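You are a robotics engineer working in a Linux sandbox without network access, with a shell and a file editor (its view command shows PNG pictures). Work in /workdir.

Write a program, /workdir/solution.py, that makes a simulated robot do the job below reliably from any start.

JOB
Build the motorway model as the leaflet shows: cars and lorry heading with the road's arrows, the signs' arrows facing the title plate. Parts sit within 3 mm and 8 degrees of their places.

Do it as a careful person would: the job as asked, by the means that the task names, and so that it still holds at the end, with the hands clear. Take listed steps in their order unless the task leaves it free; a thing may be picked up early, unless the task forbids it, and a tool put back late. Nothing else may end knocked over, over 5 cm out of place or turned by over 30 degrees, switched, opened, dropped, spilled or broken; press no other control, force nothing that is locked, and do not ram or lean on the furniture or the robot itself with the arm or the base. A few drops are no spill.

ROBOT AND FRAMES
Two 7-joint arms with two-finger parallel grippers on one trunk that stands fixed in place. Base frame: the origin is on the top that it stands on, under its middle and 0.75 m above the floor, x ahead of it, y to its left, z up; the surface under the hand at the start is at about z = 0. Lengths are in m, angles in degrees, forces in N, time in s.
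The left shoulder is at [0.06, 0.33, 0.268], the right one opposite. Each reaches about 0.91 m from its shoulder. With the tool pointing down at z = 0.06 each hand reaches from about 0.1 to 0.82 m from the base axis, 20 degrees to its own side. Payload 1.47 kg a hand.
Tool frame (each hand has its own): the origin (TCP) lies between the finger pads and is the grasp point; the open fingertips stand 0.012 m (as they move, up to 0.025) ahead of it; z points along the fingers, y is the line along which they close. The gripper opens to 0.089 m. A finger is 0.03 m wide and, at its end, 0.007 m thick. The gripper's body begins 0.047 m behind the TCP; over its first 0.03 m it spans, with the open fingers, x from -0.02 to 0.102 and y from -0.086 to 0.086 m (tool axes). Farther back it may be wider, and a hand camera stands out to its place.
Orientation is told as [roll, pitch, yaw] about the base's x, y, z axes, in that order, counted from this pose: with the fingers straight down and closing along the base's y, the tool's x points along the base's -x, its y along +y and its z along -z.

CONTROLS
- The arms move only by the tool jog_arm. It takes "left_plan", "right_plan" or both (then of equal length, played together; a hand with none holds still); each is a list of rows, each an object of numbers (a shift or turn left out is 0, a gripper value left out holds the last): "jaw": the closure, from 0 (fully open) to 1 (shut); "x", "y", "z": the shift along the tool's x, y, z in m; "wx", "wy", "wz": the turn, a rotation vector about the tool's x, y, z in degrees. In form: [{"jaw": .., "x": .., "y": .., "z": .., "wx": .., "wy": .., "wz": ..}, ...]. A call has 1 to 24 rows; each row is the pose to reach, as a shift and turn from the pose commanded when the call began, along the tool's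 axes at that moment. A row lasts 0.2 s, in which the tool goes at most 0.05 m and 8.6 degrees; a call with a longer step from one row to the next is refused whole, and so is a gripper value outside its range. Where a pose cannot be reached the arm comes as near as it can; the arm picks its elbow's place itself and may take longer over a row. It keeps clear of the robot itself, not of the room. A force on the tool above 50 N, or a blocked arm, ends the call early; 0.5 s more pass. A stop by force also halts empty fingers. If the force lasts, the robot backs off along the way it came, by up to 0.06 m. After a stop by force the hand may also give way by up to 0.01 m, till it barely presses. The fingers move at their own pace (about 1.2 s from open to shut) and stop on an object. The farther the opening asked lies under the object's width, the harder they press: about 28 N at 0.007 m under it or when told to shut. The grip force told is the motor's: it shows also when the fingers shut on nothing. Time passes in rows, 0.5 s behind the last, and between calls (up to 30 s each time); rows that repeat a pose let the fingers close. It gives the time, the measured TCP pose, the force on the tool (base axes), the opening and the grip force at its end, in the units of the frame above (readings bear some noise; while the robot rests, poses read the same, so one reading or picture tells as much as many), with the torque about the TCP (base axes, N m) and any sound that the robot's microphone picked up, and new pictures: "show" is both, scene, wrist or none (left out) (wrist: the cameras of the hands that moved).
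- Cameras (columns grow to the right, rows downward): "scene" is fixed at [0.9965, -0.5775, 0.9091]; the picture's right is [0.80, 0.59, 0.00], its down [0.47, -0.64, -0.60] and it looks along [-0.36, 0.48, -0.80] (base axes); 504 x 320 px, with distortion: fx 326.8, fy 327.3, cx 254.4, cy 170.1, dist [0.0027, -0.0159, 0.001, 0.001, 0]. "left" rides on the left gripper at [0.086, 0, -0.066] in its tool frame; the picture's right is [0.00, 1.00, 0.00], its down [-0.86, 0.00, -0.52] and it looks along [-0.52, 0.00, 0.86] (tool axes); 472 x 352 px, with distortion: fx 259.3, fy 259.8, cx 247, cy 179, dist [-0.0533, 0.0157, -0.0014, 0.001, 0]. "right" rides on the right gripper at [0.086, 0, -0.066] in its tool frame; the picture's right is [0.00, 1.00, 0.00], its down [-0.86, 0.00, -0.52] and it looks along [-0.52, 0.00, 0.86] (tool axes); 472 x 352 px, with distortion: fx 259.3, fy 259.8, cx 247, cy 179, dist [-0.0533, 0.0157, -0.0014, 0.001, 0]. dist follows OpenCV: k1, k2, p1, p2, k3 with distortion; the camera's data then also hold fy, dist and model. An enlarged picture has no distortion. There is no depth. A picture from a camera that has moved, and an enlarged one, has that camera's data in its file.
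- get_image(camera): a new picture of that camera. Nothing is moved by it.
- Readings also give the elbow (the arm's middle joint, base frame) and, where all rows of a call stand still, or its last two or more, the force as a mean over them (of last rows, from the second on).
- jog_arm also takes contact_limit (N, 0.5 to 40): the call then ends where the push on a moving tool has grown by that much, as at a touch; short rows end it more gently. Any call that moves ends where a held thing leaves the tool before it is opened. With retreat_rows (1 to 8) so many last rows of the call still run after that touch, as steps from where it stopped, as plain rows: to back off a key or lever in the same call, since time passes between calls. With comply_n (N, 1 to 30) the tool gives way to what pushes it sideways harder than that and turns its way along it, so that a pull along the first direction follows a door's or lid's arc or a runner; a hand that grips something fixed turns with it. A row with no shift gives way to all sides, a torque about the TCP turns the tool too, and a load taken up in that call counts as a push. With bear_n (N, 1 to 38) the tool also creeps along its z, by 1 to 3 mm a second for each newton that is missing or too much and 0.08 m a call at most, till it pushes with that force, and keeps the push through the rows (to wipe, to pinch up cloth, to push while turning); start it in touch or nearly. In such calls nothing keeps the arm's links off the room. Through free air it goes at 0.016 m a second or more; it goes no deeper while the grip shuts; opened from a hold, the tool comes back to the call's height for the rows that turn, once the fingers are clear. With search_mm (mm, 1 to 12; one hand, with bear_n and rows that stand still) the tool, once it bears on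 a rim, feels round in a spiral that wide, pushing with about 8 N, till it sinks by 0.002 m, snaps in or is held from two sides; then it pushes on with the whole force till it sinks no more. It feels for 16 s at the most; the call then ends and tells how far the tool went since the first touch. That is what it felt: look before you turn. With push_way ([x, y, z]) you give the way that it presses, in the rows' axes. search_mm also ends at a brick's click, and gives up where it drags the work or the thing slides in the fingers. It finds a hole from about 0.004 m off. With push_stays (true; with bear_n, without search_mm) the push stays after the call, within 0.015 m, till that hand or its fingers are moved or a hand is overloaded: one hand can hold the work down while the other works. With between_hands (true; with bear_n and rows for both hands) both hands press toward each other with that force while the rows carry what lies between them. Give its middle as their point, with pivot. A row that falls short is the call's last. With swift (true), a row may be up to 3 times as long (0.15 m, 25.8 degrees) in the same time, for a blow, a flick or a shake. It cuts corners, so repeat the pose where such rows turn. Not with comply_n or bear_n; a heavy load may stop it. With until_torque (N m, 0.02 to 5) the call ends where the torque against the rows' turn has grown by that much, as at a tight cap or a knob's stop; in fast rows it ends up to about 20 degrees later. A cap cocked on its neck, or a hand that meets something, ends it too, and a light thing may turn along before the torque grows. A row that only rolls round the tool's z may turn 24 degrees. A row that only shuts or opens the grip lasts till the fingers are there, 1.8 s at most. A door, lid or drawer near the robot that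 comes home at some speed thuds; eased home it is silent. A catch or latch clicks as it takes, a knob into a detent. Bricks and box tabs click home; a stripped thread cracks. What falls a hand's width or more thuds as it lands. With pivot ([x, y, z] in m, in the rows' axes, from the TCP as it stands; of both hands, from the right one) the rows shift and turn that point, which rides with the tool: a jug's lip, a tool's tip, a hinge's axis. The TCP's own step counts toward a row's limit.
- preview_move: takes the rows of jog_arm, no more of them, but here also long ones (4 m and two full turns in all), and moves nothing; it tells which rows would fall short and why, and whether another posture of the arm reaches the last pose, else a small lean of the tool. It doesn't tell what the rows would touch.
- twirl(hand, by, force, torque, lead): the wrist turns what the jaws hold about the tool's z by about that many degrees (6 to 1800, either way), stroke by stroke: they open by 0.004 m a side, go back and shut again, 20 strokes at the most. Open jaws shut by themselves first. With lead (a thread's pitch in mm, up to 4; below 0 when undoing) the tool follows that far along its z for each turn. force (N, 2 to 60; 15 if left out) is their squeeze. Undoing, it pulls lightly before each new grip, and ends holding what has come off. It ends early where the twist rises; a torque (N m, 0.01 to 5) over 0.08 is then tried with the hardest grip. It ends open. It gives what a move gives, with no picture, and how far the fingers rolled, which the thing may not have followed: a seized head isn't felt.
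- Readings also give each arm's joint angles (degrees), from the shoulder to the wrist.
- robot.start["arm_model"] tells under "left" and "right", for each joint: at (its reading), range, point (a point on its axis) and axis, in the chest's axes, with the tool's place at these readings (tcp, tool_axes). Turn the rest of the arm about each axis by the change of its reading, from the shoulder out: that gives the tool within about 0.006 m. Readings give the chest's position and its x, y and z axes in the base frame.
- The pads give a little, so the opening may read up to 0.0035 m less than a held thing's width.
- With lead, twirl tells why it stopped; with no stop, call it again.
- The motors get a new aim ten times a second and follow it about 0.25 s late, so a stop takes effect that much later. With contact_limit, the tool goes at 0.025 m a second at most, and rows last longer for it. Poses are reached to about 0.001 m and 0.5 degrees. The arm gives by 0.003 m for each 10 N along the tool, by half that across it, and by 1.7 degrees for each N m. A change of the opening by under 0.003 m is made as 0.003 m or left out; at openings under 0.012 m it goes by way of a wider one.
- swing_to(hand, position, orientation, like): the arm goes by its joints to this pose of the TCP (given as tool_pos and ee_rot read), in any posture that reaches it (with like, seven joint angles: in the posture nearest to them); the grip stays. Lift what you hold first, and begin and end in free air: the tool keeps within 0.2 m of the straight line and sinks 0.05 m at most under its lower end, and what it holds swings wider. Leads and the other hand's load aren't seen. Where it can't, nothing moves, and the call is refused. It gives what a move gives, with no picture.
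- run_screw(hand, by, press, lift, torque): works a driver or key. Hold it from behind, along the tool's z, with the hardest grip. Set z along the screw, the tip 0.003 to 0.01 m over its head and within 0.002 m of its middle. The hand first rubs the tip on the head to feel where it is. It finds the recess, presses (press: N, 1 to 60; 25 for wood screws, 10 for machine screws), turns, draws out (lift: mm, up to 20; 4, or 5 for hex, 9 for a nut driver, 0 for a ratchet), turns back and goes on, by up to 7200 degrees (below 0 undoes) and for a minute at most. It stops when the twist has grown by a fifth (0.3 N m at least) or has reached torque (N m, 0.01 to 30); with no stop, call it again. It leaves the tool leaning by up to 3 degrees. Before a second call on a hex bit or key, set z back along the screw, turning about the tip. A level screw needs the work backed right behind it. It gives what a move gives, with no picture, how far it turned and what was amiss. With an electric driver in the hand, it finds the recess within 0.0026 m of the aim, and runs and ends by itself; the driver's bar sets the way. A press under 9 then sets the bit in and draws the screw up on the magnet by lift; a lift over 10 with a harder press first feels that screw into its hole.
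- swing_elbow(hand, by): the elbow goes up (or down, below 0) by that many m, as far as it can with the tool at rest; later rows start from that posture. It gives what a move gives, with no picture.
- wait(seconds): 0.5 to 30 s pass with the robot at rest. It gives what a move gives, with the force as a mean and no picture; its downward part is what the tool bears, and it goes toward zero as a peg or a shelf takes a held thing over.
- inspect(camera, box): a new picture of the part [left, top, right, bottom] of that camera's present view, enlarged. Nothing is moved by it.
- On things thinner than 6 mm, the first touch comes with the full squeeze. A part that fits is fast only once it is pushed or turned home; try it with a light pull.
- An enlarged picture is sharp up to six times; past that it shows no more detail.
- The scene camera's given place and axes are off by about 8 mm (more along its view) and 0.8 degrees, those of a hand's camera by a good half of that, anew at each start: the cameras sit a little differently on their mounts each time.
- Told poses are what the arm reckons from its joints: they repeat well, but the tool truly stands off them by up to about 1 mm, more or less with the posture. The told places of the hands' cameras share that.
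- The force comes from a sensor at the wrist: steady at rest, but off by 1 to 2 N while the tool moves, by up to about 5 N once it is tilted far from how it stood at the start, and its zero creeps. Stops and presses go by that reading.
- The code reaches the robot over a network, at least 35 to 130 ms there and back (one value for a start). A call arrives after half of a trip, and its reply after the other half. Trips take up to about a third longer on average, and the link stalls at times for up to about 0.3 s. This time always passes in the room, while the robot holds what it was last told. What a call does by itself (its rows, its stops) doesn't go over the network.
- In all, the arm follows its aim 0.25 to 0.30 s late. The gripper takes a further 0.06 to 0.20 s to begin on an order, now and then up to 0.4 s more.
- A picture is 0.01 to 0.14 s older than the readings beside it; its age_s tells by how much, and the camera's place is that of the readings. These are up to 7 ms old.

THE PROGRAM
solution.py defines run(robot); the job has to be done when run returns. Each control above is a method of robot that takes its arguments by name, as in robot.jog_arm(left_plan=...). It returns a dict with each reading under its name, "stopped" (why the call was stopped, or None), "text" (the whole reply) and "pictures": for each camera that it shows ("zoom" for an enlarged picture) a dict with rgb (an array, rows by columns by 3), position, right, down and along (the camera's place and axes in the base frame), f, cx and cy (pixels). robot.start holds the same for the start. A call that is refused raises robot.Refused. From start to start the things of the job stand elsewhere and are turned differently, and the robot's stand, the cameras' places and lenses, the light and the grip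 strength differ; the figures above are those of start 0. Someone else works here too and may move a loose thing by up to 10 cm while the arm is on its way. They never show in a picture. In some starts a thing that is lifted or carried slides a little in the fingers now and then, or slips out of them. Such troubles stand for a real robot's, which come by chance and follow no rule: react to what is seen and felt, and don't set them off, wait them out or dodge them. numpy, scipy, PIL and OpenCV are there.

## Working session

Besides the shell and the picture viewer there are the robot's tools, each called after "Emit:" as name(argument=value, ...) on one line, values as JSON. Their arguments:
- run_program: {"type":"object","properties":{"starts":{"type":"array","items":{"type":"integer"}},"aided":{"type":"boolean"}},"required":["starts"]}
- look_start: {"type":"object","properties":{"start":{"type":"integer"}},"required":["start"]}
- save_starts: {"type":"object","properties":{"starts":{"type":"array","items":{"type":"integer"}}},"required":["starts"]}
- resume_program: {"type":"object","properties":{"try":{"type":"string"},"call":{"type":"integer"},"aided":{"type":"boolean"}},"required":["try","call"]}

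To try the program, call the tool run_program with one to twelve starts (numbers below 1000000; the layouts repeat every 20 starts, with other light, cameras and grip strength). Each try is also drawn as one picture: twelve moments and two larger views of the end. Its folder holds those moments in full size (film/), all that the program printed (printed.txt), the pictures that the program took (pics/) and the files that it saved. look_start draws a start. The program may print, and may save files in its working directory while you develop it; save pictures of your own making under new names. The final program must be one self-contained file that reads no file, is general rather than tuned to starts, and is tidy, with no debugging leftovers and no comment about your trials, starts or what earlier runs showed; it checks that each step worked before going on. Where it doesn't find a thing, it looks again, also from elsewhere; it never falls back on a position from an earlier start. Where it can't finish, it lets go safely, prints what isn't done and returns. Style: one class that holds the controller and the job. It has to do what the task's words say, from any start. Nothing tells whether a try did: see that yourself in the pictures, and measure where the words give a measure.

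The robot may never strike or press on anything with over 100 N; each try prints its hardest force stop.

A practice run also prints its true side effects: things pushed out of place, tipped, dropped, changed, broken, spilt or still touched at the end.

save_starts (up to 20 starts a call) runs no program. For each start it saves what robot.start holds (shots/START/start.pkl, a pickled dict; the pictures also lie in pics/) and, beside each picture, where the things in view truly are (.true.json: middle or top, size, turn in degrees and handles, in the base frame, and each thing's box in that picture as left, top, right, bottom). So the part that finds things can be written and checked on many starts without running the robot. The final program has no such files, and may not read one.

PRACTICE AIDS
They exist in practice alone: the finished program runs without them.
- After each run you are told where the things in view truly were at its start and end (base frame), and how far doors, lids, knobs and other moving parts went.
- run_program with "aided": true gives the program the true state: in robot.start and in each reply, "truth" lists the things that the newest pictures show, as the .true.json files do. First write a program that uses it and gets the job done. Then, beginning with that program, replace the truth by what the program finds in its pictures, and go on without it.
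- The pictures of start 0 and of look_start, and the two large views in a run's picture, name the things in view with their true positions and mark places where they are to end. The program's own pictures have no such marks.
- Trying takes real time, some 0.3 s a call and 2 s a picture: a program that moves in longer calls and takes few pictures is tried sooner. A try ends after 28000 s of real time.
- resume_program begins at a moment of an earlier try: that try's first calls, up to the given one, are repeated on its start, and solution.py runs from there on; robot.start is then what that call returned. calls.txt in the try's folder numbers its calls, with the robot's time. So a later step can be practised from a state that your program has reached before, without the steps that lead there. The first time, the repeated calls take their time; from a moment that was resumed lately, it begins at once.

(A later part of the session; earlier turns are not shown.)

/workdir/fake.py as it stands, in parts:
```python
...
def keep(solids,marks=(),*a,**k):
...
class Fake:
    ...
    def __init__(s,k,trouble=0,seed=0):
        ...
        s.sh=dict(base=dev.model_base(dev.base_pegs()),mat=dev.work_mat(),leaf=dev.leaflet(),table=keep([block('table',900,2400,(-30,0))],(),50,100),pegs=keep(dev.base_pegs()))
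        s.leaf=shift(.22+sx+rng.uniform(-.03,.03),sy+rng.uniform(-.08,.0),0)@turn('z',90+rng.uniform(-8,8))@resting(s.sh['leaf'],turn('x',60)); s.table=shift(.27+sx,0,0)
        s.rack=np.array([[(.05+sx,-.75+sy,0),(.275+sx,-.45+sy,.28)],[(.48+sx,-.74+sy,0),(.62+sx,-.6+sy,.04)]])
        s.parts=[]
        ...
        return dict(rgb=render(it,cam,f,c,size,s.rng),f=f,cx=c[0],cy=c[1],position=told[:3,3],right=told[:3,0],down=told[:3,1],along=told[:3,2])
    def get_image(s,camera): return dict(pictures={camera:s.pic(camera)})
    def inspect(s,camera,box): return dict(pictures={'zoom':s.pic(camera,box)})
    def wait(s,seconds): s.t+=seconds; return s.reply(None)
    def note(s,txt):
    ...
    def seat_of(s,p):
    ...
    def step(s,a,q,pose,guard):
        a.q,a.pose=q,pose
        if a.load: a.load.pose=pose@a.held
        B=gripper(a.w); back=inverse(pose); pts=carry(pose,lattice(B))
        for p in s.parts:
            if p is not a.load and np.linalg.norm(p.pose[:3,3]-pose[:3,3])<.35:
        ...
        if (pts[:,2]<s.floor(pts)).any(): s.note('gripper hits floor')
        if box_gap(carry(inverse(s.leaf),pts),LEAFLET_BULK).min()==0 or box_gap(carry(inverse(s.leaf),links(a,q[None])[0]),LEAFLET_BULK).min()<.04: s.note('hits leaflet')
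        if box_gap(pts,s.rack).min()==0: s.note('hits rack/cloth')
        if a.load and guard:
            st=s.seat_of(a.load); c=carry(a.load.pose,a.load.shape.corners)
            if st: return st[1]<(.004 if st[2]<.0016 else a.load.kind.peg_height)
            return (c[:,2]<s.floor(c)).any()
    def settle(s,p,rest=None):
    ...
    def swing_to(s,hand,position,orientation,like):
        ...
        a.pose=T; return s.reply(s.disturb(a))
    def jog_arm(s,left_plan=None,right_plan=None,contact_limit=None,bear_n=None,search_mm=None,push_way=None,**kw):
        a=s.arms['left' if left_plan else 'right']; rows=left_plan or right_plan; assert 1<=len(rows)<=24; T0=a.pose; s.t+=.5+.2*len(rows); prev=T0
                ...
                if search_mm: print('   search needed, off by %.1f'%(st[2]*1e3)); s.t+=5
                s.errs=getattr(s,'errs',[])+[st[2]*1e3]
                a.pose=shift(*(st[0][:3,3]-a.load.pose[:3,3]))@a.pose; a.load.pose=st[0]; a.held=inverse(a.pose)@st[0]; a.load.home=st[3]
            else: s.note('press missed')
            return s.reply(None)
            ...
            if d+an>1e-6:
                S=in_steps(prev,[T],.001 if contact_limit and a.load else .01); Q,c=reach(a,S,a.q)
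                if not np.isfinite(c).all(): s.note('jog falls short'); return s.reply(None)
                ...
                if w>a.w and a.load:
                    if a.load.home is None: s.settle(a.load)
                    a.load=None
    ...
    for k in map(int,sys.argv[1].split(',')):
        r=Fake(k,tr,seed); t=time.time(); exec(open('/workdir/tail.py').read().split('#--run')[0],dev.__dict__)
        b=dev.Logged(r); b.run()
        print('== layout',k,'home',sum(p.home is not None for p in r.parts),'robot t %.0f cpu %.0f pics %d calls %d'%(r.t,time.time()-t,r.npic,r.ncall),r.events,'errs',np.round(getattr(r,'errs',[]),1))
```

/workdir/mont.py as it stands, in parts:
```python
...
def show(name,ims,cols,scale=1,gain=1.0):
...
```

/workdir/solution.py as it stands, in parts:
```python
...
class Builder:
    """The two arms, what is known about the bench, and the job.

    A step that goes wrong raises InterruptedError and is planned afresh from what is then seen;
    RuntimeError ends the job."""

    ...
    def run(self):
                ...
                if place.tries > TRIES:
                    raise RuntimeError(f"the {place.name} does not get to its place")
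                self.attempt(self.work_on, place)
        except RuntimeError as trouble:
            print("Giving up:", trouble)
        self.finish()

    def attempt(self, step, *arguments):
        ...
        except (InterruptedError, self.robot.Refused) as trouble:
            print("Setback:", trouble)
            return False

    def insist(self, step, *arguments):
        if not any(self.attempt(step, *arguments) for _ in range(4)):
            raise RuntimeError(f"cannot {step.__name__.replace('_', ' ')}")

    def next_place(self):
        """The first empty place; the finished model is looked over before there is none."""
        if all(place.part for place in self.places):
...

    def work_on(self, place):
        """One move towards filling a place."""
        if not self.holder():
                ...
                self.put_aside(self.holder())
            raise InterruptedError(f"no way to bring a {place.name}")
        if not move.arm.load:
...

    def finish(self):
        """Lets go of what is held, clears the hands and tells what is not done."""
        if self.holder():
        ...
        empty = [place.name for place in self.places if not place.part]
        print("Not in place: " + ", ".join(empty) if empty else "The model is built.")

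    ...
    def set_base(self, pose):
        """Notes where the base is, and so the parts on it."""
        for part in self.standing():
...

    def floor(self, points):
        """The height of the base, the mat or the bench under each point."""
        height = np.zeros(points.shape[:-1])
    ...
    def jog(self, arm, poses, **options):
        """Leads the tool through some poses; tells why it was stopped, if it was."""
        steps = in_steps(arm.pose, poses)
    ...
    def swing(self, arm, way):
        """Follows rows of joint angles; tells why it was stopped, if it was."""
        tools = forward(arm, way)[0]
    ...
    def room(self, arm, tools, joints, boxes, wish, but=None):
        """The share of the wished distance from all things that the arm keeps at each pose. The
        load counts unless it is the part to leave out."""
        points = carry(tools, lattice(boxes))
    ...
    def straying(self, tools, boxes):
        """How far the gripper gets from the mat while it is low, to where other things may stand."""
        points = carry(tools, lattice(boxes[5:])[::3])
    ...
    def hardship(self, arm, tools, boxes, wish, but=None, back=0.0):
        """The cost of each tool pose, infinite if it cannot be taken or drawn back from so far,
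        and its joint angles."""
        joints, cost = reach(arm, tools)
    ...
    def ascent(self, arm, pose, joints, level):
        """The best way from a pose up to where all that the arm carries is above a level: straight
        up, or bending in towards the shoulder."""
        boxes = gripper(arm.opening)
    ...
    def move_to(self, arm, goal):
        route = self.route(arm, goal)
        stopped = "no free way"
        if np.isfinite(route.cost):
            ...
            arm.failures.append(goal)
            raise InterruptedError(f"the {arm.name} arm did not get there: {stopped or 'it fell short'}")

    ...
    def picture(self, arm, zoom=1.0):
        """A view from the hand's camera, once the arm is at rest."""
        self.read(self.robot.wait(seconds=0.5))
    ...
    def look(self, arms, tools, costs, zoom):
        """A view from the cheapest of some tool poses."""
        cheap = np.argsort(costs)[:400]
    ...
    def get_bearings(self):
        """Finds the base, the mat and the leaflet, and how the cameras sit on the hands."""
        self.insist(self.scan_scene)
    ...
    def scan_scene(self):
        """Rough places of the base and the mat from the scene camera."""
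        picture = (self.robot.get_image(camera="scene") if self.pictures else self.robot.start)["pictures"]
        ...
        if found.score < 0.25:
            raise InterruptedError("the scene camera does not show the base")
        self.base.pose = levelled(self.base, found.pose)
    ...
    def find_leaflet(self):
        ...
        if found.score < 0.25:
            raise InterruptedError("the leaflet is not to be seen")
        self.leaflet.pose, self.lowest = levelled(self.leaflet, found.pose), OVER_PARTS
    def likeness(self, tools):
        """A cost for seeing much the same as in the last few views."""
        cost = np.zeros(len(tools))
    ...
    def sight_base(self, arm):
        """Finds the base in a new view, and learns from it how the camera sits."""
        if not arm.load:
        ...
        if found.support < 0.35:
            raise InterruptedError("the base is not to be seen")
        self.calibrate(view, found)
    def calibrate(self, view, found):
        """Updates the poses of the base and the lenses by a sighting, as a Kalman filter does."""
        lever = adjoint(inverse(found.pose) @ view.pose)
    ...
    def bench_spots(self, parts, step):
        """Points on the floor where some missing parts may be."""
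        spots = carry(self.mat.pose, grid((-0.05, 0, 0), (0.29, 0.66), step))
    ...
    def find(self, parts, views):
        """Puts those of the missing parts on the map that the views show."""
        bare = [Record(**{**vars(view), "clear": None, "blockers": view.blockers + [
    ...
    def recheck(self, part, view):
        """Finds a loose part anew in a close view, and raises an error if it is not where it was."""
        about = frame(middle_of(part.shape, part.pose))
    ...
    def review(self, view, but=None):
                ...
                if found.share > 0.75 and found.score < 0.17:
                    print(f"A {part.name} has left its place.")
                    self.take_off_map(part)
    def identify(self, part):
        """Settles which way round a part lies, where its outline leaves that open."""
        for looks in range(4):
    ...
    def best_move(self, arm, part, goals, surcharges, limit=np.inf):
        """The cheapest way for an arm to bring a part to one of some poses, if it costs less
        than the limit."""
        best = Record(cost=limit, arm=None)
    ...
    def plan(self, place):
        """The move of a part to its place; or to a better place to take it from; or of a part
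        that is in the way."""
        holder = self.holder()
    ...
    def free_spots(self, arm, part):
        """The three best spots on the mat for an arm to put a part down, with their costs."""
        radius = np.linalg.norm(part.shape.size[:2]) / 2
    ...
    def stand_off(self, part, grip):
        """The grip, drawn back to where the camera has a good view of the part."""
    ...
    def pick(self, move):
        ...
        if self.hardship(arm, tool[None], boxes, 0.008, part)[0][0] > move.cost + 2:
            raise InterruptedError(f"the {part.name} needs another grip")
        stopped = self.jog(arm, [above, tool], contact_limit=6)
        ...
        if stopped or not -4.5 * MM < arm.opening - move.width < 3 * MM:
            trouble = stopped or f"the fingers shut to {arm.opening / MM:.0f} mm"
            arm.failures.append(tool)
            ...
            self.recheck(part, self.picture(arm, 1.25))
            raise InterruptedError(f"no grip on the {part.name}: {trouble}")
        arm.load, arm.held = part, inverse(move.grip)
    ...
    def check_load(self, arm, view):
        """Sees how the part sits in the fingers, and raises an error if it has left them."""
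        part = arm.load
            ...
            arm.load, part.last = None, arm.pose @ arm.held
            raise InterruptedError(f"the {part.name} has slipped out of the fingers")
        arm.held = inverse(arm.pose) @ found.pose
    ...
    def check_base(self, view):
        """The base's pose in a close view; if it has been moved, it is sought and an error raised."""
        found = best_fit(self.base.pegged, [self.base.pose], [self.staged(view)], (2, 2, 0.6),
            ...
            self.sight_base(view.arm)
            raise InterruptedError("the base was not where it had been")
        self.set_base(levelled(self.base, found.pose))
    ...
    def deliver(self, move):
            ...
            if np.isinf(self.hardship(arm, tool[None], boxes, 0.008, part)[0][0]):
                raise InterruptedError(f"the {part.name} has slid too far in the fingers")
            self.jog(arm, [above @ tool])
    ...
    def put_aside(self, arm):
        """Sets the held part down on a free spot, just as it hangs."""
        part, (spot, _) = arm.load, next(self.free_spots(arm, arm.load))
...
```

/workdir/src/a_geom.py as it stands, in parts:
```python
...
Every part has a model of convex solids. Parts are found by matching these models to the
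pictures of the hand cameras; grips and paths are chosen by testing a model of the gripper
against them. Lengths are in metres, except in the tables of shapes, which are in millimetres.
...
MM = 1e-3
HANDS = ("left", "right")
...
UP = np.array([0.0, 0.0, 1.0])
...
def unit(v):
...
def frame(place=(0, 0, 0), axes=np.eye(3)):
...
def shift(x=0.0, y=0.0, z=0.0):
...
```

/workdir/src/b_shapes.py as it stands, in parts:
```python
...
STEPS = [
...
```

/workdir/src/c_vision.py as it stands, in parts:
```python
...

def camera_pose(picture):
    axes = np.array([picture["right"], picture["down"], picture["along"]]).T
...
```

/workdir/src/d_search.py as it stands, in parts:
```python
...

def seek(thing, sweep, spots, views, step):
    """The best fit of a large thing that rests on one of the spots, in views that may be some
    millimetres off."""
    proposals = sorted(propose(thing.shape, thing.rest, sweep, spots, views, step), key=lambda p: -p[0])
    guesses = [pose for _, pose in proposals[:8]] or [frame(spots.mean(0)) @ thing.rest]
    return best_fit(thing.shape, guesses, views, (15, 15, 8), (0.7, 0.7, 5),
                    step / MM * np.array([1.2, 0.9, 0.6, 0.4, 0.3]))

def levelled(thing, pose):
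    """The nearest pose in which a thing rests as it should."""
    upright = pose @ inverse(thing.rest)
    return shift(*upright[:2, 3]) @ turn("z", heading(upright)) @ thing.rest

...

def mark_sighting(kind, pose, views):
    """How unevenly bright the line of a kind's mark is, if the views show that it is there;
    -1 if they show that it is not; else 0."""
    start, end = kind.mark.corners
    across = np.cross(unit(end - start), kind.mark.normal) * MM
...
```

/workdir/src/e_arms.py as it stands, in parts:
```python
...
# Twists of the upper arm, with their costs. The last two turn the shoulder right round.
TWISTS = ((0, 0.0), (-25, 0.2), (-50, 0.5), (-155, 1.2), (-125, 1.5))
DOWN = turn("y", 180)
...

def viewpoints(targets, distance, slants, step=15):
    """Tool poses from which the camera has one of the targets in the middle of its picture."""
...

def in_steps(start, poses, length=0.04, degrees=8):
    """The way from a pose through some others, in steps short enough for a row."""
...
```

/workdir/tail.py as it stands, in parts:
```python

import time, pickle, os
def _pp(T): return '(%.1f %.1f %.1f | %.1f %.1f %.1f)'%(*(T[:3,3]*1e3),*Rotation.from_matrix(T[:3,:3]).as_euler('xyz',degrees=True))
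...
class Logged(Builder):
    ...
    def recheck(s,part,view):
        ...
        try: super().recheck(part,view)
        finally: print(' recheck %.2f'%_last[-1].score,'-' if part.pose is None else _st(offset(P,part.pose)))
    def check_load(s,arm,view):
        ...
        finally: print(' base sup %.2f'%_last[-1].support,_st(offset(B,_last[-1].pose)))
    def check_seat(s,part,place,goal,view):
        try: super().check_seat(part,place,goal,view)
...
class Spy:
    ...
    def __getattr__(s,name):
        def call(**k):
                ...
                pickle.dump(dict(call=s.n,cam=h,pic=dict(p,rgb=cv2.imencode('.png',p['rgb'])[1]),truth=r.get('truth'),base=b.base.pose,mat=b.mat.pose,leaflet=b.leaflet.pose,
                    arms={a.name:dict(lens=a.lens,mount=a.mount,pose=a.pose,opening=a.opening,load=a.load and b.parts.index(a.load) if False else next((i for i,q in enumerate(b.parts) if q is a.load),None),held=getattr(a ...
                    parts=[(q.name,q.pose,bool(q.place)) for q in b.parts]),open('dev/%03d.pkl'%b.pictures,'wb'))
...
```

```bash
cd /workdir && cat > src/f_builder.py <<'EOF'


# ---------------------------------------------------------------- the job

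MAT_TOP, BASE_TOP = 0.006, 0.022
OVER_PARTS, OVER_ALL = 0.11, 0.31  # heights that clear any loose part, and anything on the bench
FOUND, CERTAIN = 0.36, 0.47  # scores at which a fit is believed, and believed without a search
SEARCH_STEP = 0.004
SEARCH_REACH = (0.12, 0.3) + (2.0,) * 5  # how far from its last place a lost part is sought, in turn
TRIES = 14  # moves that one place may take
PRESS = 9.0  # enough to push a part home, too little to drag the base along
LEAFLET_BULK = np.array([[(-0.212, 0.0, -0.15), (0.212, 0.304, 0.0)]])  # the board and its stand
OPEN_BENCH = np.array([[(-0.2, -0.48, -1.0), (0.42, 0.48, 1.0)]])  # round the mat, in its axes


class Builder:
    """The two arms, what is known about the bench, and the job.

    A step that goes wrong raises InterruptedError and is planned afresh from what is then seen;
    RuntimeError ends the job."""

    def __init__(self, robot):
        self.robot = robot
        self.arms = [arm_model(robot.start, name) for name in HANDS]
        self.read(robot.start)
        kinds = kit()
        self.places = [Record(name=name, pose=shift(x * MM, y * MM, z * MM) @ turn("z", angle),
                              part=None, tries=0) for step in STEPS for name, x, y, z, angle in step]
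        self.parts = [Record(name=place.name, kind=kinds[place.name], shape=kinds[place.name].shape,
                             pose=None, last=None, place=None, sure=False, since=0, searches=2,
                             stagings=0) for place in self.places]
        self.base = Record(shape=model_base([]), rest=shift(z=BASE_TOP), pose=None,
                           pegged=model_base(base_pegs()), pegs=build(base_pegs()))
        self.mat = Record(shape=work_mat(), rest=shift(z=MAT_TOP), pose=None)
        self.leaflet = Record(shape=leaflet(), pose=None)
        self.leaflet.rest = turn("z", 90) @ resting(self.leaflet.shape, turn("x", 60))
        self.covariance = np.kron(np.eye(3), doubt(6, 0.6))  # of the base and the two lenses
        self.views, self.pictures = [], 0
        self.mirages = []  # the names and middles of finds that a closer look did not bear out
        self.lowest = OVER_ALL

    def run(self):
        try:
            self.get_bearings()
            while place := self.next_place():
                place.tries += 1
                if place.tries > TRIES:
                    raise RuntimeError(f"the {place.name} does not get to its place")
                self.attempt(self.work_on, place)
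        except RuntimeError as trouble:
            print("Giving up:", trouble)
        self.finish()

    def attempt(self, step, *arguments):
        try:
            step(*arguments)
            return True
        except (InterruptedError, ValueError, self.robot.Refused) as trouble:
            print("Setback:", trouble)
            return False

    def insist(self, step, *arguments):
        if not any(self.attempt(step, *arguments) for _ in range(4)):
            raise RuntimeError(f"cannot {step.__name__.replace('_', ' ')}")

    def next_place(self):
        """The first empty place; the finished model is looked over before there is none."""
        if all(place.part for place in self.places):
            self.insist(self.look_model_over)
        for place in self.places[::-1]:
            if place.part and not place.part.sure and not self.holder():
                self.attempt(self.check_seat, place.part)
        return next((place for place in self.places if not place.part), None)

    def work_on(self, place):
        """One move towards filling a place."""
        if not self.holder():
            self.find_missing(place)
            for part in self.loose():
                if part.name == place.name and not part.sure:
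                    self.identify(part)
        move = self.plan(place)
        if not move.arm:
            if self.holder():
                self.put_aside(self.holder())
            raise InterruptedError(f"no way to bring a {place.name}")
        if not move.arm.load:
            self.pick(move)
        if move.place:
            self.put_in_place(move)
        else:
            self.put_down(move)

    def finish(self):
        """Lets go of what is held, clears the hands and tells what is not done."""
        for _ in range(3):
            if self.holder():
                self.attempt(self.put_aside, self.holder())
        if self.mat.pose is not None:
            for arm in self.arms * 2:
                self.attempt(self.park, arm)
        empty = [place.name for place in self.places if not place.part]
        print("Not in place: " + ", ".join(empty) if empty else "The model is built.")

    # ------------------------------------------------------------ what is known

    def holder(self):
        return next((arm for arm in self.arms if arm.load), None)

    def standing(self, but=None):
        return [part for part in self.parts if part.pose is not None and part is not but]

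    def loose(self):
        return [part for part in self.standing() if not part.place]

    def missing(self):
        return [part for part in self.parts
                if part.pose is None and all(arm.load is not part for arm in self.arms)]

    def take_off_map(self, part):
        """Notes that a loose part is no longer where it stood."""
        part.last, part.pose, part.searches = part.pose, None, 0

    def set_base(self, pose):
        """Notes where the base is, and so the parts on it."""
        for part in self.standing():
            if part.place:
                part.pose = pose @ inverse(self.base.pose) @ part.pose
        self.base.pose = pose

    def floor(self, points):
        """The height of the base, the mat or the bench under each point."""
        height = np.zeros(points.shape[:-1])
        for thing in (self.mat, self.base):
            over = np.abs(carry(inverse(thing.pose), points)[..., :2]) < thing.shape.size[:2] / 2
            height[over.all(-1)] = thing.rest[2, 3]
        return height

    def obstacles(self, but=None):
        return [(thing.shape, thing.pose) for thing in (self.leaflet, *self.standing(but))
                if thing.pose is not None]

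    # ------------------------------------------------------------ moving

    def read(self, reply):
        """Takes in the readings; tells why the call was stopped, if it was."""
        for arm in self.arms:
            turned = Rotation.from_euler("xyz", reply[f"{arm.name}_ee_rot"], degrees=True)
            arm.pose = frame(reply[f"{arm.name}_tool_pos"], turned.as_matrix()) @ DOWN
            arm.joints = np.radians(reply[f"{arm.name}_joint angles"])
            arm.opening = reply[f"{arm.name}_grip_width"]
        return reply["stopped"]

    def arrive(self, arm, target, reply):
        """Takes in the reply to a move, and notes the aim from which the next rows count."""
        stopped = self.read(reply)
        distance, angle = apart(target, arm.pose)
        there = not stopped and distance < 2 * MM and angle < 1.5
        arm.aim = nudged(target, 0.35 * offset(target, arm.pose)) if there else arm.pose
        return stopped

    def play(self, arm, rows, **options):
        return self.robot.jog_arm(**{f"{arm.name}_plan": rows}, **options)

    def jog(self, arm, poses, stride=0.04, **options):
        """Leads the tool through some poses; tells why it was stopped, if it was."""
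        steps = in_steps(arm.aim, poses, stride)
        for some in np.split(steps, range(23, len(steps), 23)):
            rows = offset(arm.aim, some) * np.repeat([1, 180 / np.pi], 3)
            rows = [dict(zip(("x", "y", "z", "wx", "wy", "wz"), row)) for row in rows.tolist()]
            if stopped := self.arrive(arm, some[-1], self.play(arm, rows, **options)):
                return stopped
        return None

    def swing(self, arm, way):
        """Follows rows of joint angles; tells why it was stopped, if it was."""
        tools = forward(arm, way)[0]
        turned = Rotation.from_matrix((tools[-1] @ DOWN)[:3, :3]).as_euler("xyz", degrees=True)
        try:
            return self.arrive(arm, tools[-1], self.robot.swing_to(
                hand=arm.name, position=tools[-1, :3, 3].tolist(), orientation=turned.tolist(),
                like=np.degrees(way[-1]).tolist()))
        except self.robot.Refused as refusal:
            return self.jog(arm, tools) if np.ptp(way[:, 2]) < 0.3 else str(refusal)

    def open_to(self, arm, opening):
        if abs(arm.opening - opening) > 3 * MM:
            self.read(self.play(arm, [{"jaw": float(np.clip(1 - opening / FULL_OPENING, 0, 1))}]))

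    def elbow_room(self, arm, joints):
        """The share of the wished distance from the leaflet that the arm's links keep. Till the
        leaflet is found, the bracket of the upper arm has to point backwards."""
        if self.leaflet.pose is None:
            return (50 - np.abs(np.degrees(joints[:, 0]) - 55)) / 10
        balls = carry(inverse(self.leaflet.pose), links(arm, joints))
        return (box_gap(balls, self.leaflet.shape.box).min(1) - LINK_RADIUS) / 0.02

    def posture(self, arm, tools):
        """Joint angles for tool poses, and their strain; the upper arm is twisted where it would
        else come near the leaflet."""
        joints, strain = reach(arm, tools)
        cramp = np.where(np.isfinite(strain), shortfall(self.elbow_room(arm, joints)), 0)
        for twist, extra in TWISTS:
            rows = np.flatnonzero(cramp > extra)
            if len(rows):
                other, cost = reach(arm, tools[rows], twist=np.radians(twist))
                tight = extra + shortfall(self.elbow_room(arm, other))
                better = cost + tight < strain[rows] + cramp[rows]
                rows = rows[better]
                joints[rows], strain[rows], cramp[rows] = other[better], cost[better], tight[better]
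        return joints, strain + np.interp(-np.degrees(joints[:, 2]), (0, 50, 125), (0, 0.5, 1.5))

    def room(self, arm, tools, joints, boxes, wish, but=None):
        """The share of the wished distance from all things that the arm keeps at each pose. The
        load counts unless it is the part to leave out."""
        load = carry(tools, cargo(arm, but))
        points = np.concatenate([carry(tools, lattice(boxes)), load], 1)
        gaps = [box_gap(carry(inverse(thing.pose), points), thing.shape.box)
                for thing in (self.mat, self.base)]
        share = np.min(gaps + [points[..., 2]], axis=(0, 2)) / (wish - 5 * MM)
        if self.leaflet.pose is not None:
            gap = box_gap(carry(inverse(self.leaflet.pose), points), LEAFLET_BULK).min(1)
            share = np.min([share, gap / (wish + 0.02), self.elbow_room(arm, joints)], axis=0)
        things = [(part.shape, part.pose) for part in self.standing(but)]
        for shape, pose in things + [(self.base.pegs, self.base.pose)]:
            seen = inverse(tools) @ pose
            near = gripper_gap(middle_of(shape, seen), boxes) < np.linalg.norm(shape.size) / 2 + wish
            if near.any():
                gap = gripper_gap(carry(seen[near], shape.cloud), boxes).min(1)
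                share[near] = np.minimum(share[near], gap / wish)
            gap = box_gap(carry(inverse(pose), load), shape.box).min(1, initial=np.inf)
            share = np.minimum(share, gap / wish)
        return share

    def straying(self, tools, boxes):
        """How far the gripper gets from the mat while it is low, to where other things may stand."""
        points = carry(tools, lattice(boxes[5:])[::3])
        beyond = box_gap(carry(inverse(self.mat.pose), points), OPEN_BENCH)
        return np.minimum(beyond, np.maximum(OVER_ALL - points[..., 2], 0)).max(1)

    def hardship(self, arm, tools, boxes, wish, but=None, back=0.0, near=None):
        """The cost of each tool pose, infinite if it cannot be taken or drawn back from so far,
        and its joint angles, which may have to be near some others."""
        joints, cost = self.posture(arm, tools) if near is None else reach(arm, tools, near)
        if back:
            drawn, strain = reach(arm, tools @ shift(z=-back), joints)
            cost += 0.5 * strain + np.abs(drawn - joints)[:, 4] ** 2 * 8
        for failed in arm.failures:
            distance, angle = apart(failed, tools)
            cost += 4 * np.exp(-(distance / 0.12) ** 2 - (angle / 25) ** 2)
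        fine = np.flatnonzero(np.isfinite(cost))
        if len(fine):
            share = self.room(arm, tools[fine], joints[fine], boxes, wish, but)
            cost[fine] += (np.where(share > 0.25, shortfall(share), np.inf)
                           + (self.straying(tools[fine], boxes) / 0.06) ** 2)
        return cost, joints

    def effort(self, arm, tools):
        """The cost of being at each of some poses in free air, and its joint angles."""
        boxes = gripper(arm.opening)
        cost, joints = self.hardship(arm, tools, boxes, 0.03)
        cost[(tools[:, 2, 3] < self.lowest + 0.02) | (self.straying(tools, boxes) > 0.02)] = np.inf
        return cost + 10 * shortfall(self.elbow_room(arm, joints)), joints

    def easiest(self, arms, tools, costs):
        """The arm and the index of the tool pose for which the costs and the effort are least."""
        cheap, totals = np.argsort(costs)[:400], []
        for arm in arms:
            effort, joints = self.effort(arm, tools[cheap])
            totals.append(costs[cheap] + effort + 0.2 * np.abs(joints - arm.joints).max(1) + arm.parked)
        if not np.isfinite(np.min(totals)):
            raise InterruptedError("no pose to go to")
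        which, best = np.unravel_index(np.argmin(totals), np.shape(totals))
        return arms[which], cheap[best]

    def ascent(self, arm, pose, joints, level):
        """The best way from a pose up to where all that the arm carries is above a level: straight
        up, or bending in towards the shoulder."""
        boxes = gripper(arm.opening)
        rise = max(level - carry(pose, np.r_[lattice(boxes), cargo(arm)])[:, 2].min(), 0)
        inward = unit((arm.points[0] - pose[:3, 3]) * [1, 1, 0])
        done = np.linspace(0, 1, 3 + int(rise / 0.03))[1:, None]
        best = Record(cost=np.inf)
        for pull in (0, 0.06, 0.14, 0.24):
            if best.cost > 6 * pull:
                tools = frame(rise * UP * done * (2 - done) + pull * inward * done ** 2) @ pose
                way, strain = reach(arm, tools, joints)
                share = self.room(arm, tools, way, boxes, 0.01)
                cost = (6 * pull + strain.max() ** 0.5 + shortfall(share).mean()
                        + 2 * np.abs(way - joints)[:, 4].max() ** 2)
                if cost < best.cost:
                    best = Record(cost=cost, tools=tools if rise + pull > 0.004 else [], joints=way[-1])
        return best

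    def route(self, arm, goal, joints):
        """The lowest good way to a pose with its joint angles: an ascent, a swing and a descent."""
        boxes = gripper(arm.opening)
        allowed = self.straying(np.array([arm.pose, goal]), boxes).max() + 0.02
        best = Record(cost=np.inf)
        for level in np.arange(self.lowest, 0.42, 0.055):
            if best.cost < 8 * level:
                break
            up, down = self.ascent(arm, arm.pose, arm.joints, level), self.ascent(arm, goal, joints, level)
            if up.cost + down.cost < best.cost:
                way = np.linspace(up.joints, down.joints, 3 + int(np.abs(up.joints - down.joints).max() / 0.1))
                tools = forward(arm, way)[0]
                share = self.room(arm, tools, way, boxes, 0.03)
                cost = (8 * level + up.cost + down.cost + 5 * shortfall(share.min())
                        + (max(self.straying(tools, boxes).max() - allowed, 0) / 0.02) ** 2)
                if cost < best.cost and share.min() > min(0.45, share[0], share[-1]) - 0.05:
                    best = Record(cost=cost, up=up.tools, way=way, down=down.tools)
        return best

    def travel(self, arm, goal, onward=None):
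        """Takes the tool to a pose, with the other arm out of the way. The arm takes the posture
        that suits the pose to which it is to go on."""
        for other in self.arms:
            if other is not arm:
                self.park(other)
        arm.parked = False
        self.move_to(arm, goal, goal if onward is None else onward)

    def move_to(self, arm, goal, onward):
        joints = reach(arm, goal[None], self.posture(arm, onward[None])[0])[0][0]
        route = self.route(arm, goal, joints)
        stopped = "no free way"
        if np.isfinite(route.cost):
            stopped = self.jog(arm, route.up) if len(route.up) else None
            if not stopped and len(route.up) and np.abs(arm.joints - route.way[0]).max() > 0.4:
                return self.move_to(arm, goal, onward)
            for way in np.array_split(route.way, 1 + int(np.ptp(route.way[:, 0]) / 1.3)):
                stopped = stopped or self.swing(arm, way)
            if np.abs(arm.joints - route.way[-1]).max() > 0.8:
                stopped = stopped or "it took another posture"
            if len(route.down):
                stopped = stopped or self.jog(arm, [*route.down[-2::-1], goal])
        distance, angle = apart(arm.pose, goal)
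        if stopped or distance > 0.008 or angle > 4:
            if arm.load:
                self.check_load(arm, self.picture(arm))
            arm.failures.append(onward)
            raise InterruptedError(f"the {arm.name} arm did not get there: {stopped or 'it fell short'}")

    def park(self, arm):
        """Puts the hand high up on its own side."""
        if not arm.parked:
            outward = turn("z", np.array([50, 30, 10]) * np.sign(arm.points[0, 1]))[:, None]
            tools = frame(arm.points[0]) @ outward @ shift(0.3, 0, 0.16) @ turn("z", range(0, 360, 15))
            tools = tools.reshape(-1, 4, 4) @ DOWN
            best = tools[self.easiest([arm], tools, np.repeat([0, 0.7, 2], 24))[1]]
            self.move_to(arm, best, best)
            arm.parked = True

    # ------------------------------------------------------------ looking

    def picture(self, arm, zoom=1.0):
        """A view from the hand's camera, once the arm is at rest."""
        self.read(self.robot.wait(seconds=0.5))
        middle = np.array(self.robot.start["pictures"][arm.name]["rgb"].shape[1::-1]) / 2
        box = np.r_[middle - middle / zoom, middle + middle / zoom].tolist()
        reply = (self.robot.inspect(camera=arm.name, box=box) if zoom > 1 else
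                 self.robot.get_image(camera=arm.name))
        view = develop(reply["pictures"]["zoom" if zoom > 1 else arm.name])
        view.pose, view.arm, view.number = view.told @ arm.lens, arm, self.pictures
        arm.pose = view.tool = view.told @ inverse(arm.mount)
        view.blockers = [(fingers(round(arm.opening / MM)), arm.pose)]
        if arm.load:
            view.blockers.append((arm.load.shape, arm.pose @ arm.held))
        for older in self.views:
            older.maps.clear()
        self.views, self.pictures = self.views[-39:] + [view], self.pictures + 1
        return view

    def staged(self, view, but=None):
        """The view with all that is known to stand in it, but one part."""
        return with_blockers(view, view.blockers + self.obstacles(but))

    def look(self, arms, tools, costs, zoom):
        """A view from the cheapest of some tool poses."""
        arm, best = self.easiest(arms, tools, costs)
        self.travel(arm, tools[best])
        return self.picture(arm, zoom)

    def look_at(self, part, normals):
        """A close view of a part, as square as may be onto a face with one of these normals."""
        middle = middle_of(part.shape, part.pose)
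        tools = np.concatenate([viewpoints(middle, distance, (10, 35, 50)) for distance in (0.2, 0.27)])
        eyes = (tools @ shift(*CAMERA))[:, :3, 3]
        facing = (unit(eyes - middle) @ np.transpose(normals)).max(1)
        clear = unblocked(eyes, middle, self.obstacles(part)) & (facing > 0.45)
        costs = np.where(clear, 4 * (1 - facing) + self.likeness(tools) / 3, np.inf)
        return self.look(self.arms, tools, costs, 1.7)

    def likeness(self, tools):
        """A cost for seeing much the same as in the last few views."""
        cost = np.zeros(len(tools))
        for view in self.views[-3:]:
            distance, angle = apart(view.tool, tools)
            cost += 3 * np.maximum(1 - angle / 110, 0) * (distance < 0.4)
        return cost

    def get_bearings(self):
        """Finds the base, the mat and the leaflet, and how the cameras sit on the hands."""
        self.insist(self.scan_scene)
        self.insist(self.find_leaflet)
        for arm in sorted(self.arms, key=self.base_distance):
            for _ in range(4):
                self.insist(self.sight_base, arm)
        found = best_fit(self.leaflet.shape, [self.leaflet.pose], self.views, (10, 10, 3),
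                         (0.2, 0.2, 3), (6, 4, 2))
        self.leaflet.pose = levelled(self.leaflet.rest, found.pose)
        self.fit_mat([shift(x=x) for x in (0, 0.03, -0.03, 0.06, -0.06, 0.09, -0.09)])

    def base_distance(self, arm):
        return np.linalg.norm(arm.points[0] - self.base.pose[:3, 3])

    def scan_scene(self):
        """Rough places of the base and the mat from the scene camera."""
        reply = self.robot.get_image(camera="scene") if self.pictures else self.robot.start
        views, self.pictures = [develop(reply["pictures"]["scene"])], self.pictures + 1
        found = seek(self.base.shape, self.base.rest, 180, grid((0.52, 0, 0), (0.25, 0.6), 0.008), views, 0.008)
        if found.score < 0.25:
            raise InterruptedError("the scene camera does not show the base")
        self.base.pose = levelled(self.base.rest, found.pose)
        spots = grid(self.base.pose[:3, 3] * [1, 1, 0], (0.07, 0.15), 0.012)
        found = seek(self.mat.shape, turn("z", -20) @ self.mat.rest, 40, spots, views, 0.012)
        self.mat.pose = levelled(self.mat.rest, found.pose)

    def fit_mat(self, shifts):
        """Finds the mat's edges in the hands' views, setting out from some shifts of its pose."""
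        found = best_fit(self.mat.shape, self.mat.pose @ np.array(shifts),
                         [self.staged(view) for view in self.views], (30, 30, 1), (0.1, 0.1, 4),
                         (16, 10, 6, 3, 1.5))
        self.mat.pose = levelled(self.mat.rest, found.pose)

    def find_leaflet(self):
        """Looks back from high up for the leaflet, which stands behind the mat and faces it."""
        behind = (self.mat.pose @ shift(x=-0.3))[:3, 3] * [1, 1, 0]
        tools = viewpoints(behind + 0.13 * UP, 0.42, (20, 30, 40))
        backward = tools[:, :3, 0] @ self.mat.pose[:3, 0]
        view = self.look(self.arms, tools, self.likeness(tools) - 3 * backward ** 3, 1.0)
        found = seek(self.leaflet.shape, turn("z", heading(self.mat.pose) - 30) @ self.leaflet.rest, 60,
                     grid(behind, (0.12, 0.25), 0.01), [view], 0.01)
        if found.score < 0.25:
            raise InterruptedError("the leaflet is not to be seen")
        self.leaflet.pose, self.lowest = levelled(self.leaflet.rest, found.pose), OVER_PARTS

    def sight_base(self, arm):
        """Finds the base in a new view, and learns from it how the camera sits."""
        if not arm.load:
            self.open_to(arm, FULL_OPENING)
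        middle = self.base.pose[:3, 3]
        tools = np.concatenate([viewpoints(middle, distance, (0, 15, 30, 45)) for distance in (0.28, 0.38)])
        costs = self.likeness(tools) + 10 * np.linalg.norm(tools[:, :3, 3] - middle, axis=1)
        view = self.look([arm], tools, costs, 1.0)
        views = [self.staged(view)]
        rough = seek(self.base.shape, self.base.rest, 180, grid(middle * [1, 1, 0], 0.13, 0.007), views, 0.007)
        fits = [best_fit(self.base.pegged, [rough.pose @ way], views, 5, 1, (3, 2, 1, 0.5, 0.4))
                for way in turn("z", (0, 180))]
        if any(place.part for place in self.places):
            found = min(fits, key=lambda found: apart(self.base.pose, found.pose)[1])
        else:
            found = max(fits, key=lambda found: appraise(self.base.pegs, found.pose, views).edges)
        if found.support < 0.35:
            raise InterruptedError("the base is not to be seen")
        self.calibrate(view, found)

    def calibrate(self, view, found):
        """Updates the poses of the base and the lenses by a sighting, as a Kalman filter does."""
        lever = adjoint(inverse(found.pose) @ view.pose)
        slope = np.hstack([np.eye(6)] + [-lever * (arm is view.arm) for arm in self.arms])
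        noise = np.linalg.inv(found.weights + np.eye(6)) + lever @ doubt(0.5, 0.05) @ lever.T
        error = offset(self.base.pose, found.pose)
        spread = slope @ self.covariance @ slope.T + noise
        if error @ np.linalg.solve(spread, error) > 60 or self.covariance[2, 2] > MM ** 2:
            self.set_base(levelled(self.base.rest, found.pose))
            self.covariance[:6], self.covariance[:, :6] = 0, 0
            self.covariance[:6, :6] = doubt((30, 30, 0.2), (0.02, 0.02, 5))
            error, spread = offset(self.base.pose, found.pose), slope @ self.covariance @ slope.T + noise
        gain = np.linalg.solve(spread, slope @ self.covariance).T
        self.covariance -= gain @ spread @ gain.T
        steps = (gain @ error).reshape(3, 6)
        self.set_base(nudged(self.base.pose, steps[0]))
        for arm, step in zip(self.arms, steps[1:]):
            arm.lens = nudged(arm.lens, step)
        for older in self.views:
            older.pose = older.told @ older.arm.lens

    # ------------------------------------------------------------ finding the parts

    def bench_spots(self, parts, step):
        """Points on the floor where some missing parts may be."""
        spots = carry(self.mat.pose, grid((-0.05, 0, 0), (0.3, 0.66), step))
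        spots[:, 2] = self.floor(spots)
        likely = np.zeros(len(spots), bool)
        for part in parts:
            if part.last is None:
                likely |= (spots[:, 2] < BASE_TOP) | (part.searches > 3)
            else:
                distance = np.linalg.norm(spots[:, :2] - middle_of(part.shape, part.last)[:2], axis=1)
                likely |= distance < SEARCH_REACH[part.searches]
        return spots[likely & (box_gap(carry(inverse(self.leaflet.pose), spots), LEAFLET_BULK) > 0)]

    def survey(self, spots):
        """New views that show each spot, and those near the mat twice, as far as the arms get them."""
        first, looks = self.pictures, np.zeros(len(spots), int)
        near = box_gap(carry(inverse(self.mat.pose), spots), self.mat.shape.box) < 0.09
        earlier = np.array([view.tool for view in self.views])[:, None]
        for arm in sorted(self.arms, key=lambda arm: arm.parked):
            own = spots[:, 1] * arm.points[0, 1] >= 0
            if len(spots) < 200:
                own[:] = own.mean() >= 0.5
            if not own.any():
                continue
            self.open_to(arm, FULL_OPENING)
            targets = spots[own][np.unique(np.floor(spots[own] / 0.07), axis=0, return_index=True)[1]]
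            tools = viewpoints(targets, 0.35, (0, 14, 28), 30)
            costs, joints = self.effort(arm, tools)
            tools, joints, costs = (values[np.isfinite(costs)] for values in (tools, joints, costs))
            costs += 2 * (np.linalg.norm(earlier[..., :3, :] - tools[:, :3], axis=(2, 3)) < 0.1).any(0)
            shown = in_survey_view(carry(inverse(tools @ arm.mount), spots))
            while len(tools):
                gains = shown @ (own * ((looks == 0) * (1.5 + 1.5 * near) + (looks == 1) * near))
                best = np.argmax(gains / (2 + costs + 0.2 * np.abs(joints - arm.joints).max(1)))
                if gains[best] < min(30, 0.4 * own.sum()):
                    break
                if self.attempt(self.travel, arm, tools[best]):
                    looks += sees(self.staged(self.picture(arm, 1.3)), spots + 0.02 * UP, 20)[0]
                shown[apart(tools[best], tools)[0] < 0.05] = False
        return [view for view in self.views if view.number >= first]

    def find_missing(self, place):
        """Searches ever more widely for parts that are not on the map, longest for one that is
        needed for this place."""
        while True:
            lacking = all(part.name != place.name for part in self.loose())
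            parts = [part for part in self.missing() if part.searches < (
                len(SEARCH_REACH) if lacking and part.name == place.name else 4)]
            if not parts:
                break
            views = self.survey(self.bench_spots(parts, 0.03))
            if all(part.last is None and part.pose is None for part in self.parts):
                views = self.views
                self.fit_mat([shift(y=y) for y in (0, 0.04, -0.04, 0.08, -0.08)])
            if views:
                self.find(parts, views)
            for part in parts:
                part.searches += part.pose is None
        if lacking:
            raise RuntimeError(f"no {place.name} is to be found")

    def find(self, parts, views):
        """Puts those of the missing parts on the map that the views show."""
        bare = [with_blockers(view, view.blockers + [(self.leaflet.shape, self.leaflet.pose)])
                for view in views]
        finds = []
        for name in dict.fromkeys(part.name for part in parts):
            wanted = [part for part in parts if part.name == name]
            for guess in self.guesses(wanted, bare):
                found = self.refine(wanted[0], guess, showing(wanted[0].shape, guess, bare))
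                middle = middle_of(wanted[0].shape, found.pose)
                found.score -= 0.15 * sum(other == name and np.linalg.norm(spot - middle) < 0.012
                                          for other, spot in self.mirages)
                finds.append((found, wanted))
        for found, wanted in sorted(finds, key=lambda find: -find[0].score - 0.04 * find[0].pose[2, 2]):
            part = next((part for part in wanted if part.pose is None), None)
            if (part and found.score > FOUND - 0.03 * max(part.searches - 2, 0) and found.share > 0.4
                    and not any(clash(part.shape, found.pose, other.shape, other.pose)
                                for other in self.standing())):
                part.pose, part.sure, part.since = found.pose, False, views[0].number

    def guesses(self, parts, views):
        """Poses at which the views may show some missing parts of one kind."""
        kind, spots = parts[0].kind, self.bench_spots(parts, SEARCH_STEP)
        for other in self.standing():
            spots = spots[box_gap(carry(inverse(other.pose), spots), other.shape.box) > 3 * MM]
        proposals = []
        for rest, sweep in zip(kind.rests, kind.sweeps):
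            likely = sift(kind.shape, rest, spots, views, SEARCH_STEP)
            proposals += propose(kind.shape, rest, sweep, likely, views, SEARCH_STEP)
        return (likeliest(proposals, 6 + 4 * len(parts))
                + [part.last for part in parts if part.last is not None])

    def tipped(self, kind, pose):
        """The pose in which a part lies across the nearest edge of the mat."""
        edges = self.mat.pose @ turn("z", (0, 90, 180, 270))
        edges = edges @ frame(np.tile(self.mat.shape.size[:2] / 2, 2)[:, None] * [1, 0, 0])
        edge = edges[middle_of(kind.shape, inverse(edges) @ pose)[:, 0].argmax()]
        poses = edge @ turn("y", np.arange(0, 28, 0.25)) @ inverse(edge) @ laid(kind, pose, MAT_TOP)
        return poses[np.abs(carry(poses, kind.shape.corners)[..., 2].min(1)).argmin()]

    def refine(self, part, guess, views):
        """The best fit of a part near a guess; one in which it rests on its floor is preferred."""
        free = best_fit(part.shape, [guess], views, (4, 4, 1.5), (5, 5, 10), (3, 2, 1.2, 0.7, 0.5))
        if free.score < 0.15:
            return free
        levels = np.unique(self.floor(carry(free.pose, part.shape.corners)))[::-1]
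        guesses = [laid(part.kind, free.pose, level) for level in levels]
        if len(levels) > 1 and levels[0] == MAT_TOP:
            guesses.append(self.tipped(part.kind, free.pose))
        firmness = 0.3 if len(levels) == 1 and free.pose[2, 2] > 0.9 else 1.0
        rested = best_fit(part.shape, guesses, views, (4, 4, firmness), (firmness, firmness, 10),
                          (3, 1.8, 1, 0.6, 0.5))
        return rested if rested.score > free.score - 0.08 else free

    def recheck(self, part, view):
        """Finds a loose part anew in a close view, and raises an error if it is not where it was."""
        found = self.refine(part, part.pose, [self.staged(view, part)])
        before, sure = part.pose, part.sure
        if found.score > CERTAIN:
            part.pose = found.pose
        else:
            self.take_off_map(part)
            self.find([part], [view])
            if part.pose is None and found.score > FOUND:
                part.pose = found.pose
        if part.pose is None:
            self.mirages.append((part.name, middle_of(part.shape, before)))
            raise InterruptedError(f"the {part.name} is not to be seen where it was")
        distance, angle = apart(before @ part.kind.turns, part.pose)
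        if distance.min() > 0.012 or angle.min() > 35:
            raise InterruptedError(f"the {part.name} does not lie as it did")
        part.pose, part.sure = part.pose @ inverse(part.kind.turns[angle.argmin()]), sure

    def review(self, view, but=None):
        """Doubts the parts that the view should show well and does not."""
        for part in self.standing(but):
            if np.linalg.norm(middle_of(part.shape, part.pose) - view.pose[:3, 3]) < 0.36:
                views = [self.staged(view, part)]
                found = best_fit(part.shape, [part.pose], views, 2, 3, (2, 1, 0.6))
                gone = found.share > 0.75 and found.score < 0.17
                if part.place and (gone or mark_sighting(part.kind, found.pose, views) < 0):
                    part.sure = False
                elif gone:
                    print(f"A {part.name} has left its place.")
                    self.take_off_map(part)

    def identify(self, part):
        """Settles which way round a part lies, where its outline leaves that open."""
        for looks_left in (4, 3, 2, 1, 0):
            recent = [view for view in self.views if view.number >= part.since]
            views = [self.staged(view, part) for view in showing(part.shape, part.pose, recent)]
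            ways = [self.refine(part, part.pose @ way, views) for way in part.kind.alike]
            ways, normals = open_ways(part.kind, ways, views)
            if not (normals and looks_left and self.attempt(self.look_at, part, normals)):
                break
            self.recheck(part, self.views[-1])
        part.pose, part.sure = ways[0].pose, True

    # ------------------------------------------------------------ planning

    def best_move(self, arm, part, goals, surcharges, limit=np.inf):
        """The cheapest way for an arm to bring a part to one of some poses, if it costs less
        than the limit."""
        best = Record(cost=limit, arm=None)
        holding = arm.load is part
        for grips in [arm.grips] if holding else grips_of(part.kind):
            boxes = gripper(grips.width, grips.opened, STAND_OFF)
            picks = grips.costs + (0 if holding else
                                   rough_cost(arm, part.shape, part.pose[None], grips, 40)[0] + arm.parked)
            puts = rough_cost(arm, part.shape, goals, grips, 30) + surcharges[:, None]
            rough = picks + puts.min(0)
            for batch in np.array_split(np.argsort(rough)[:1500], 15):
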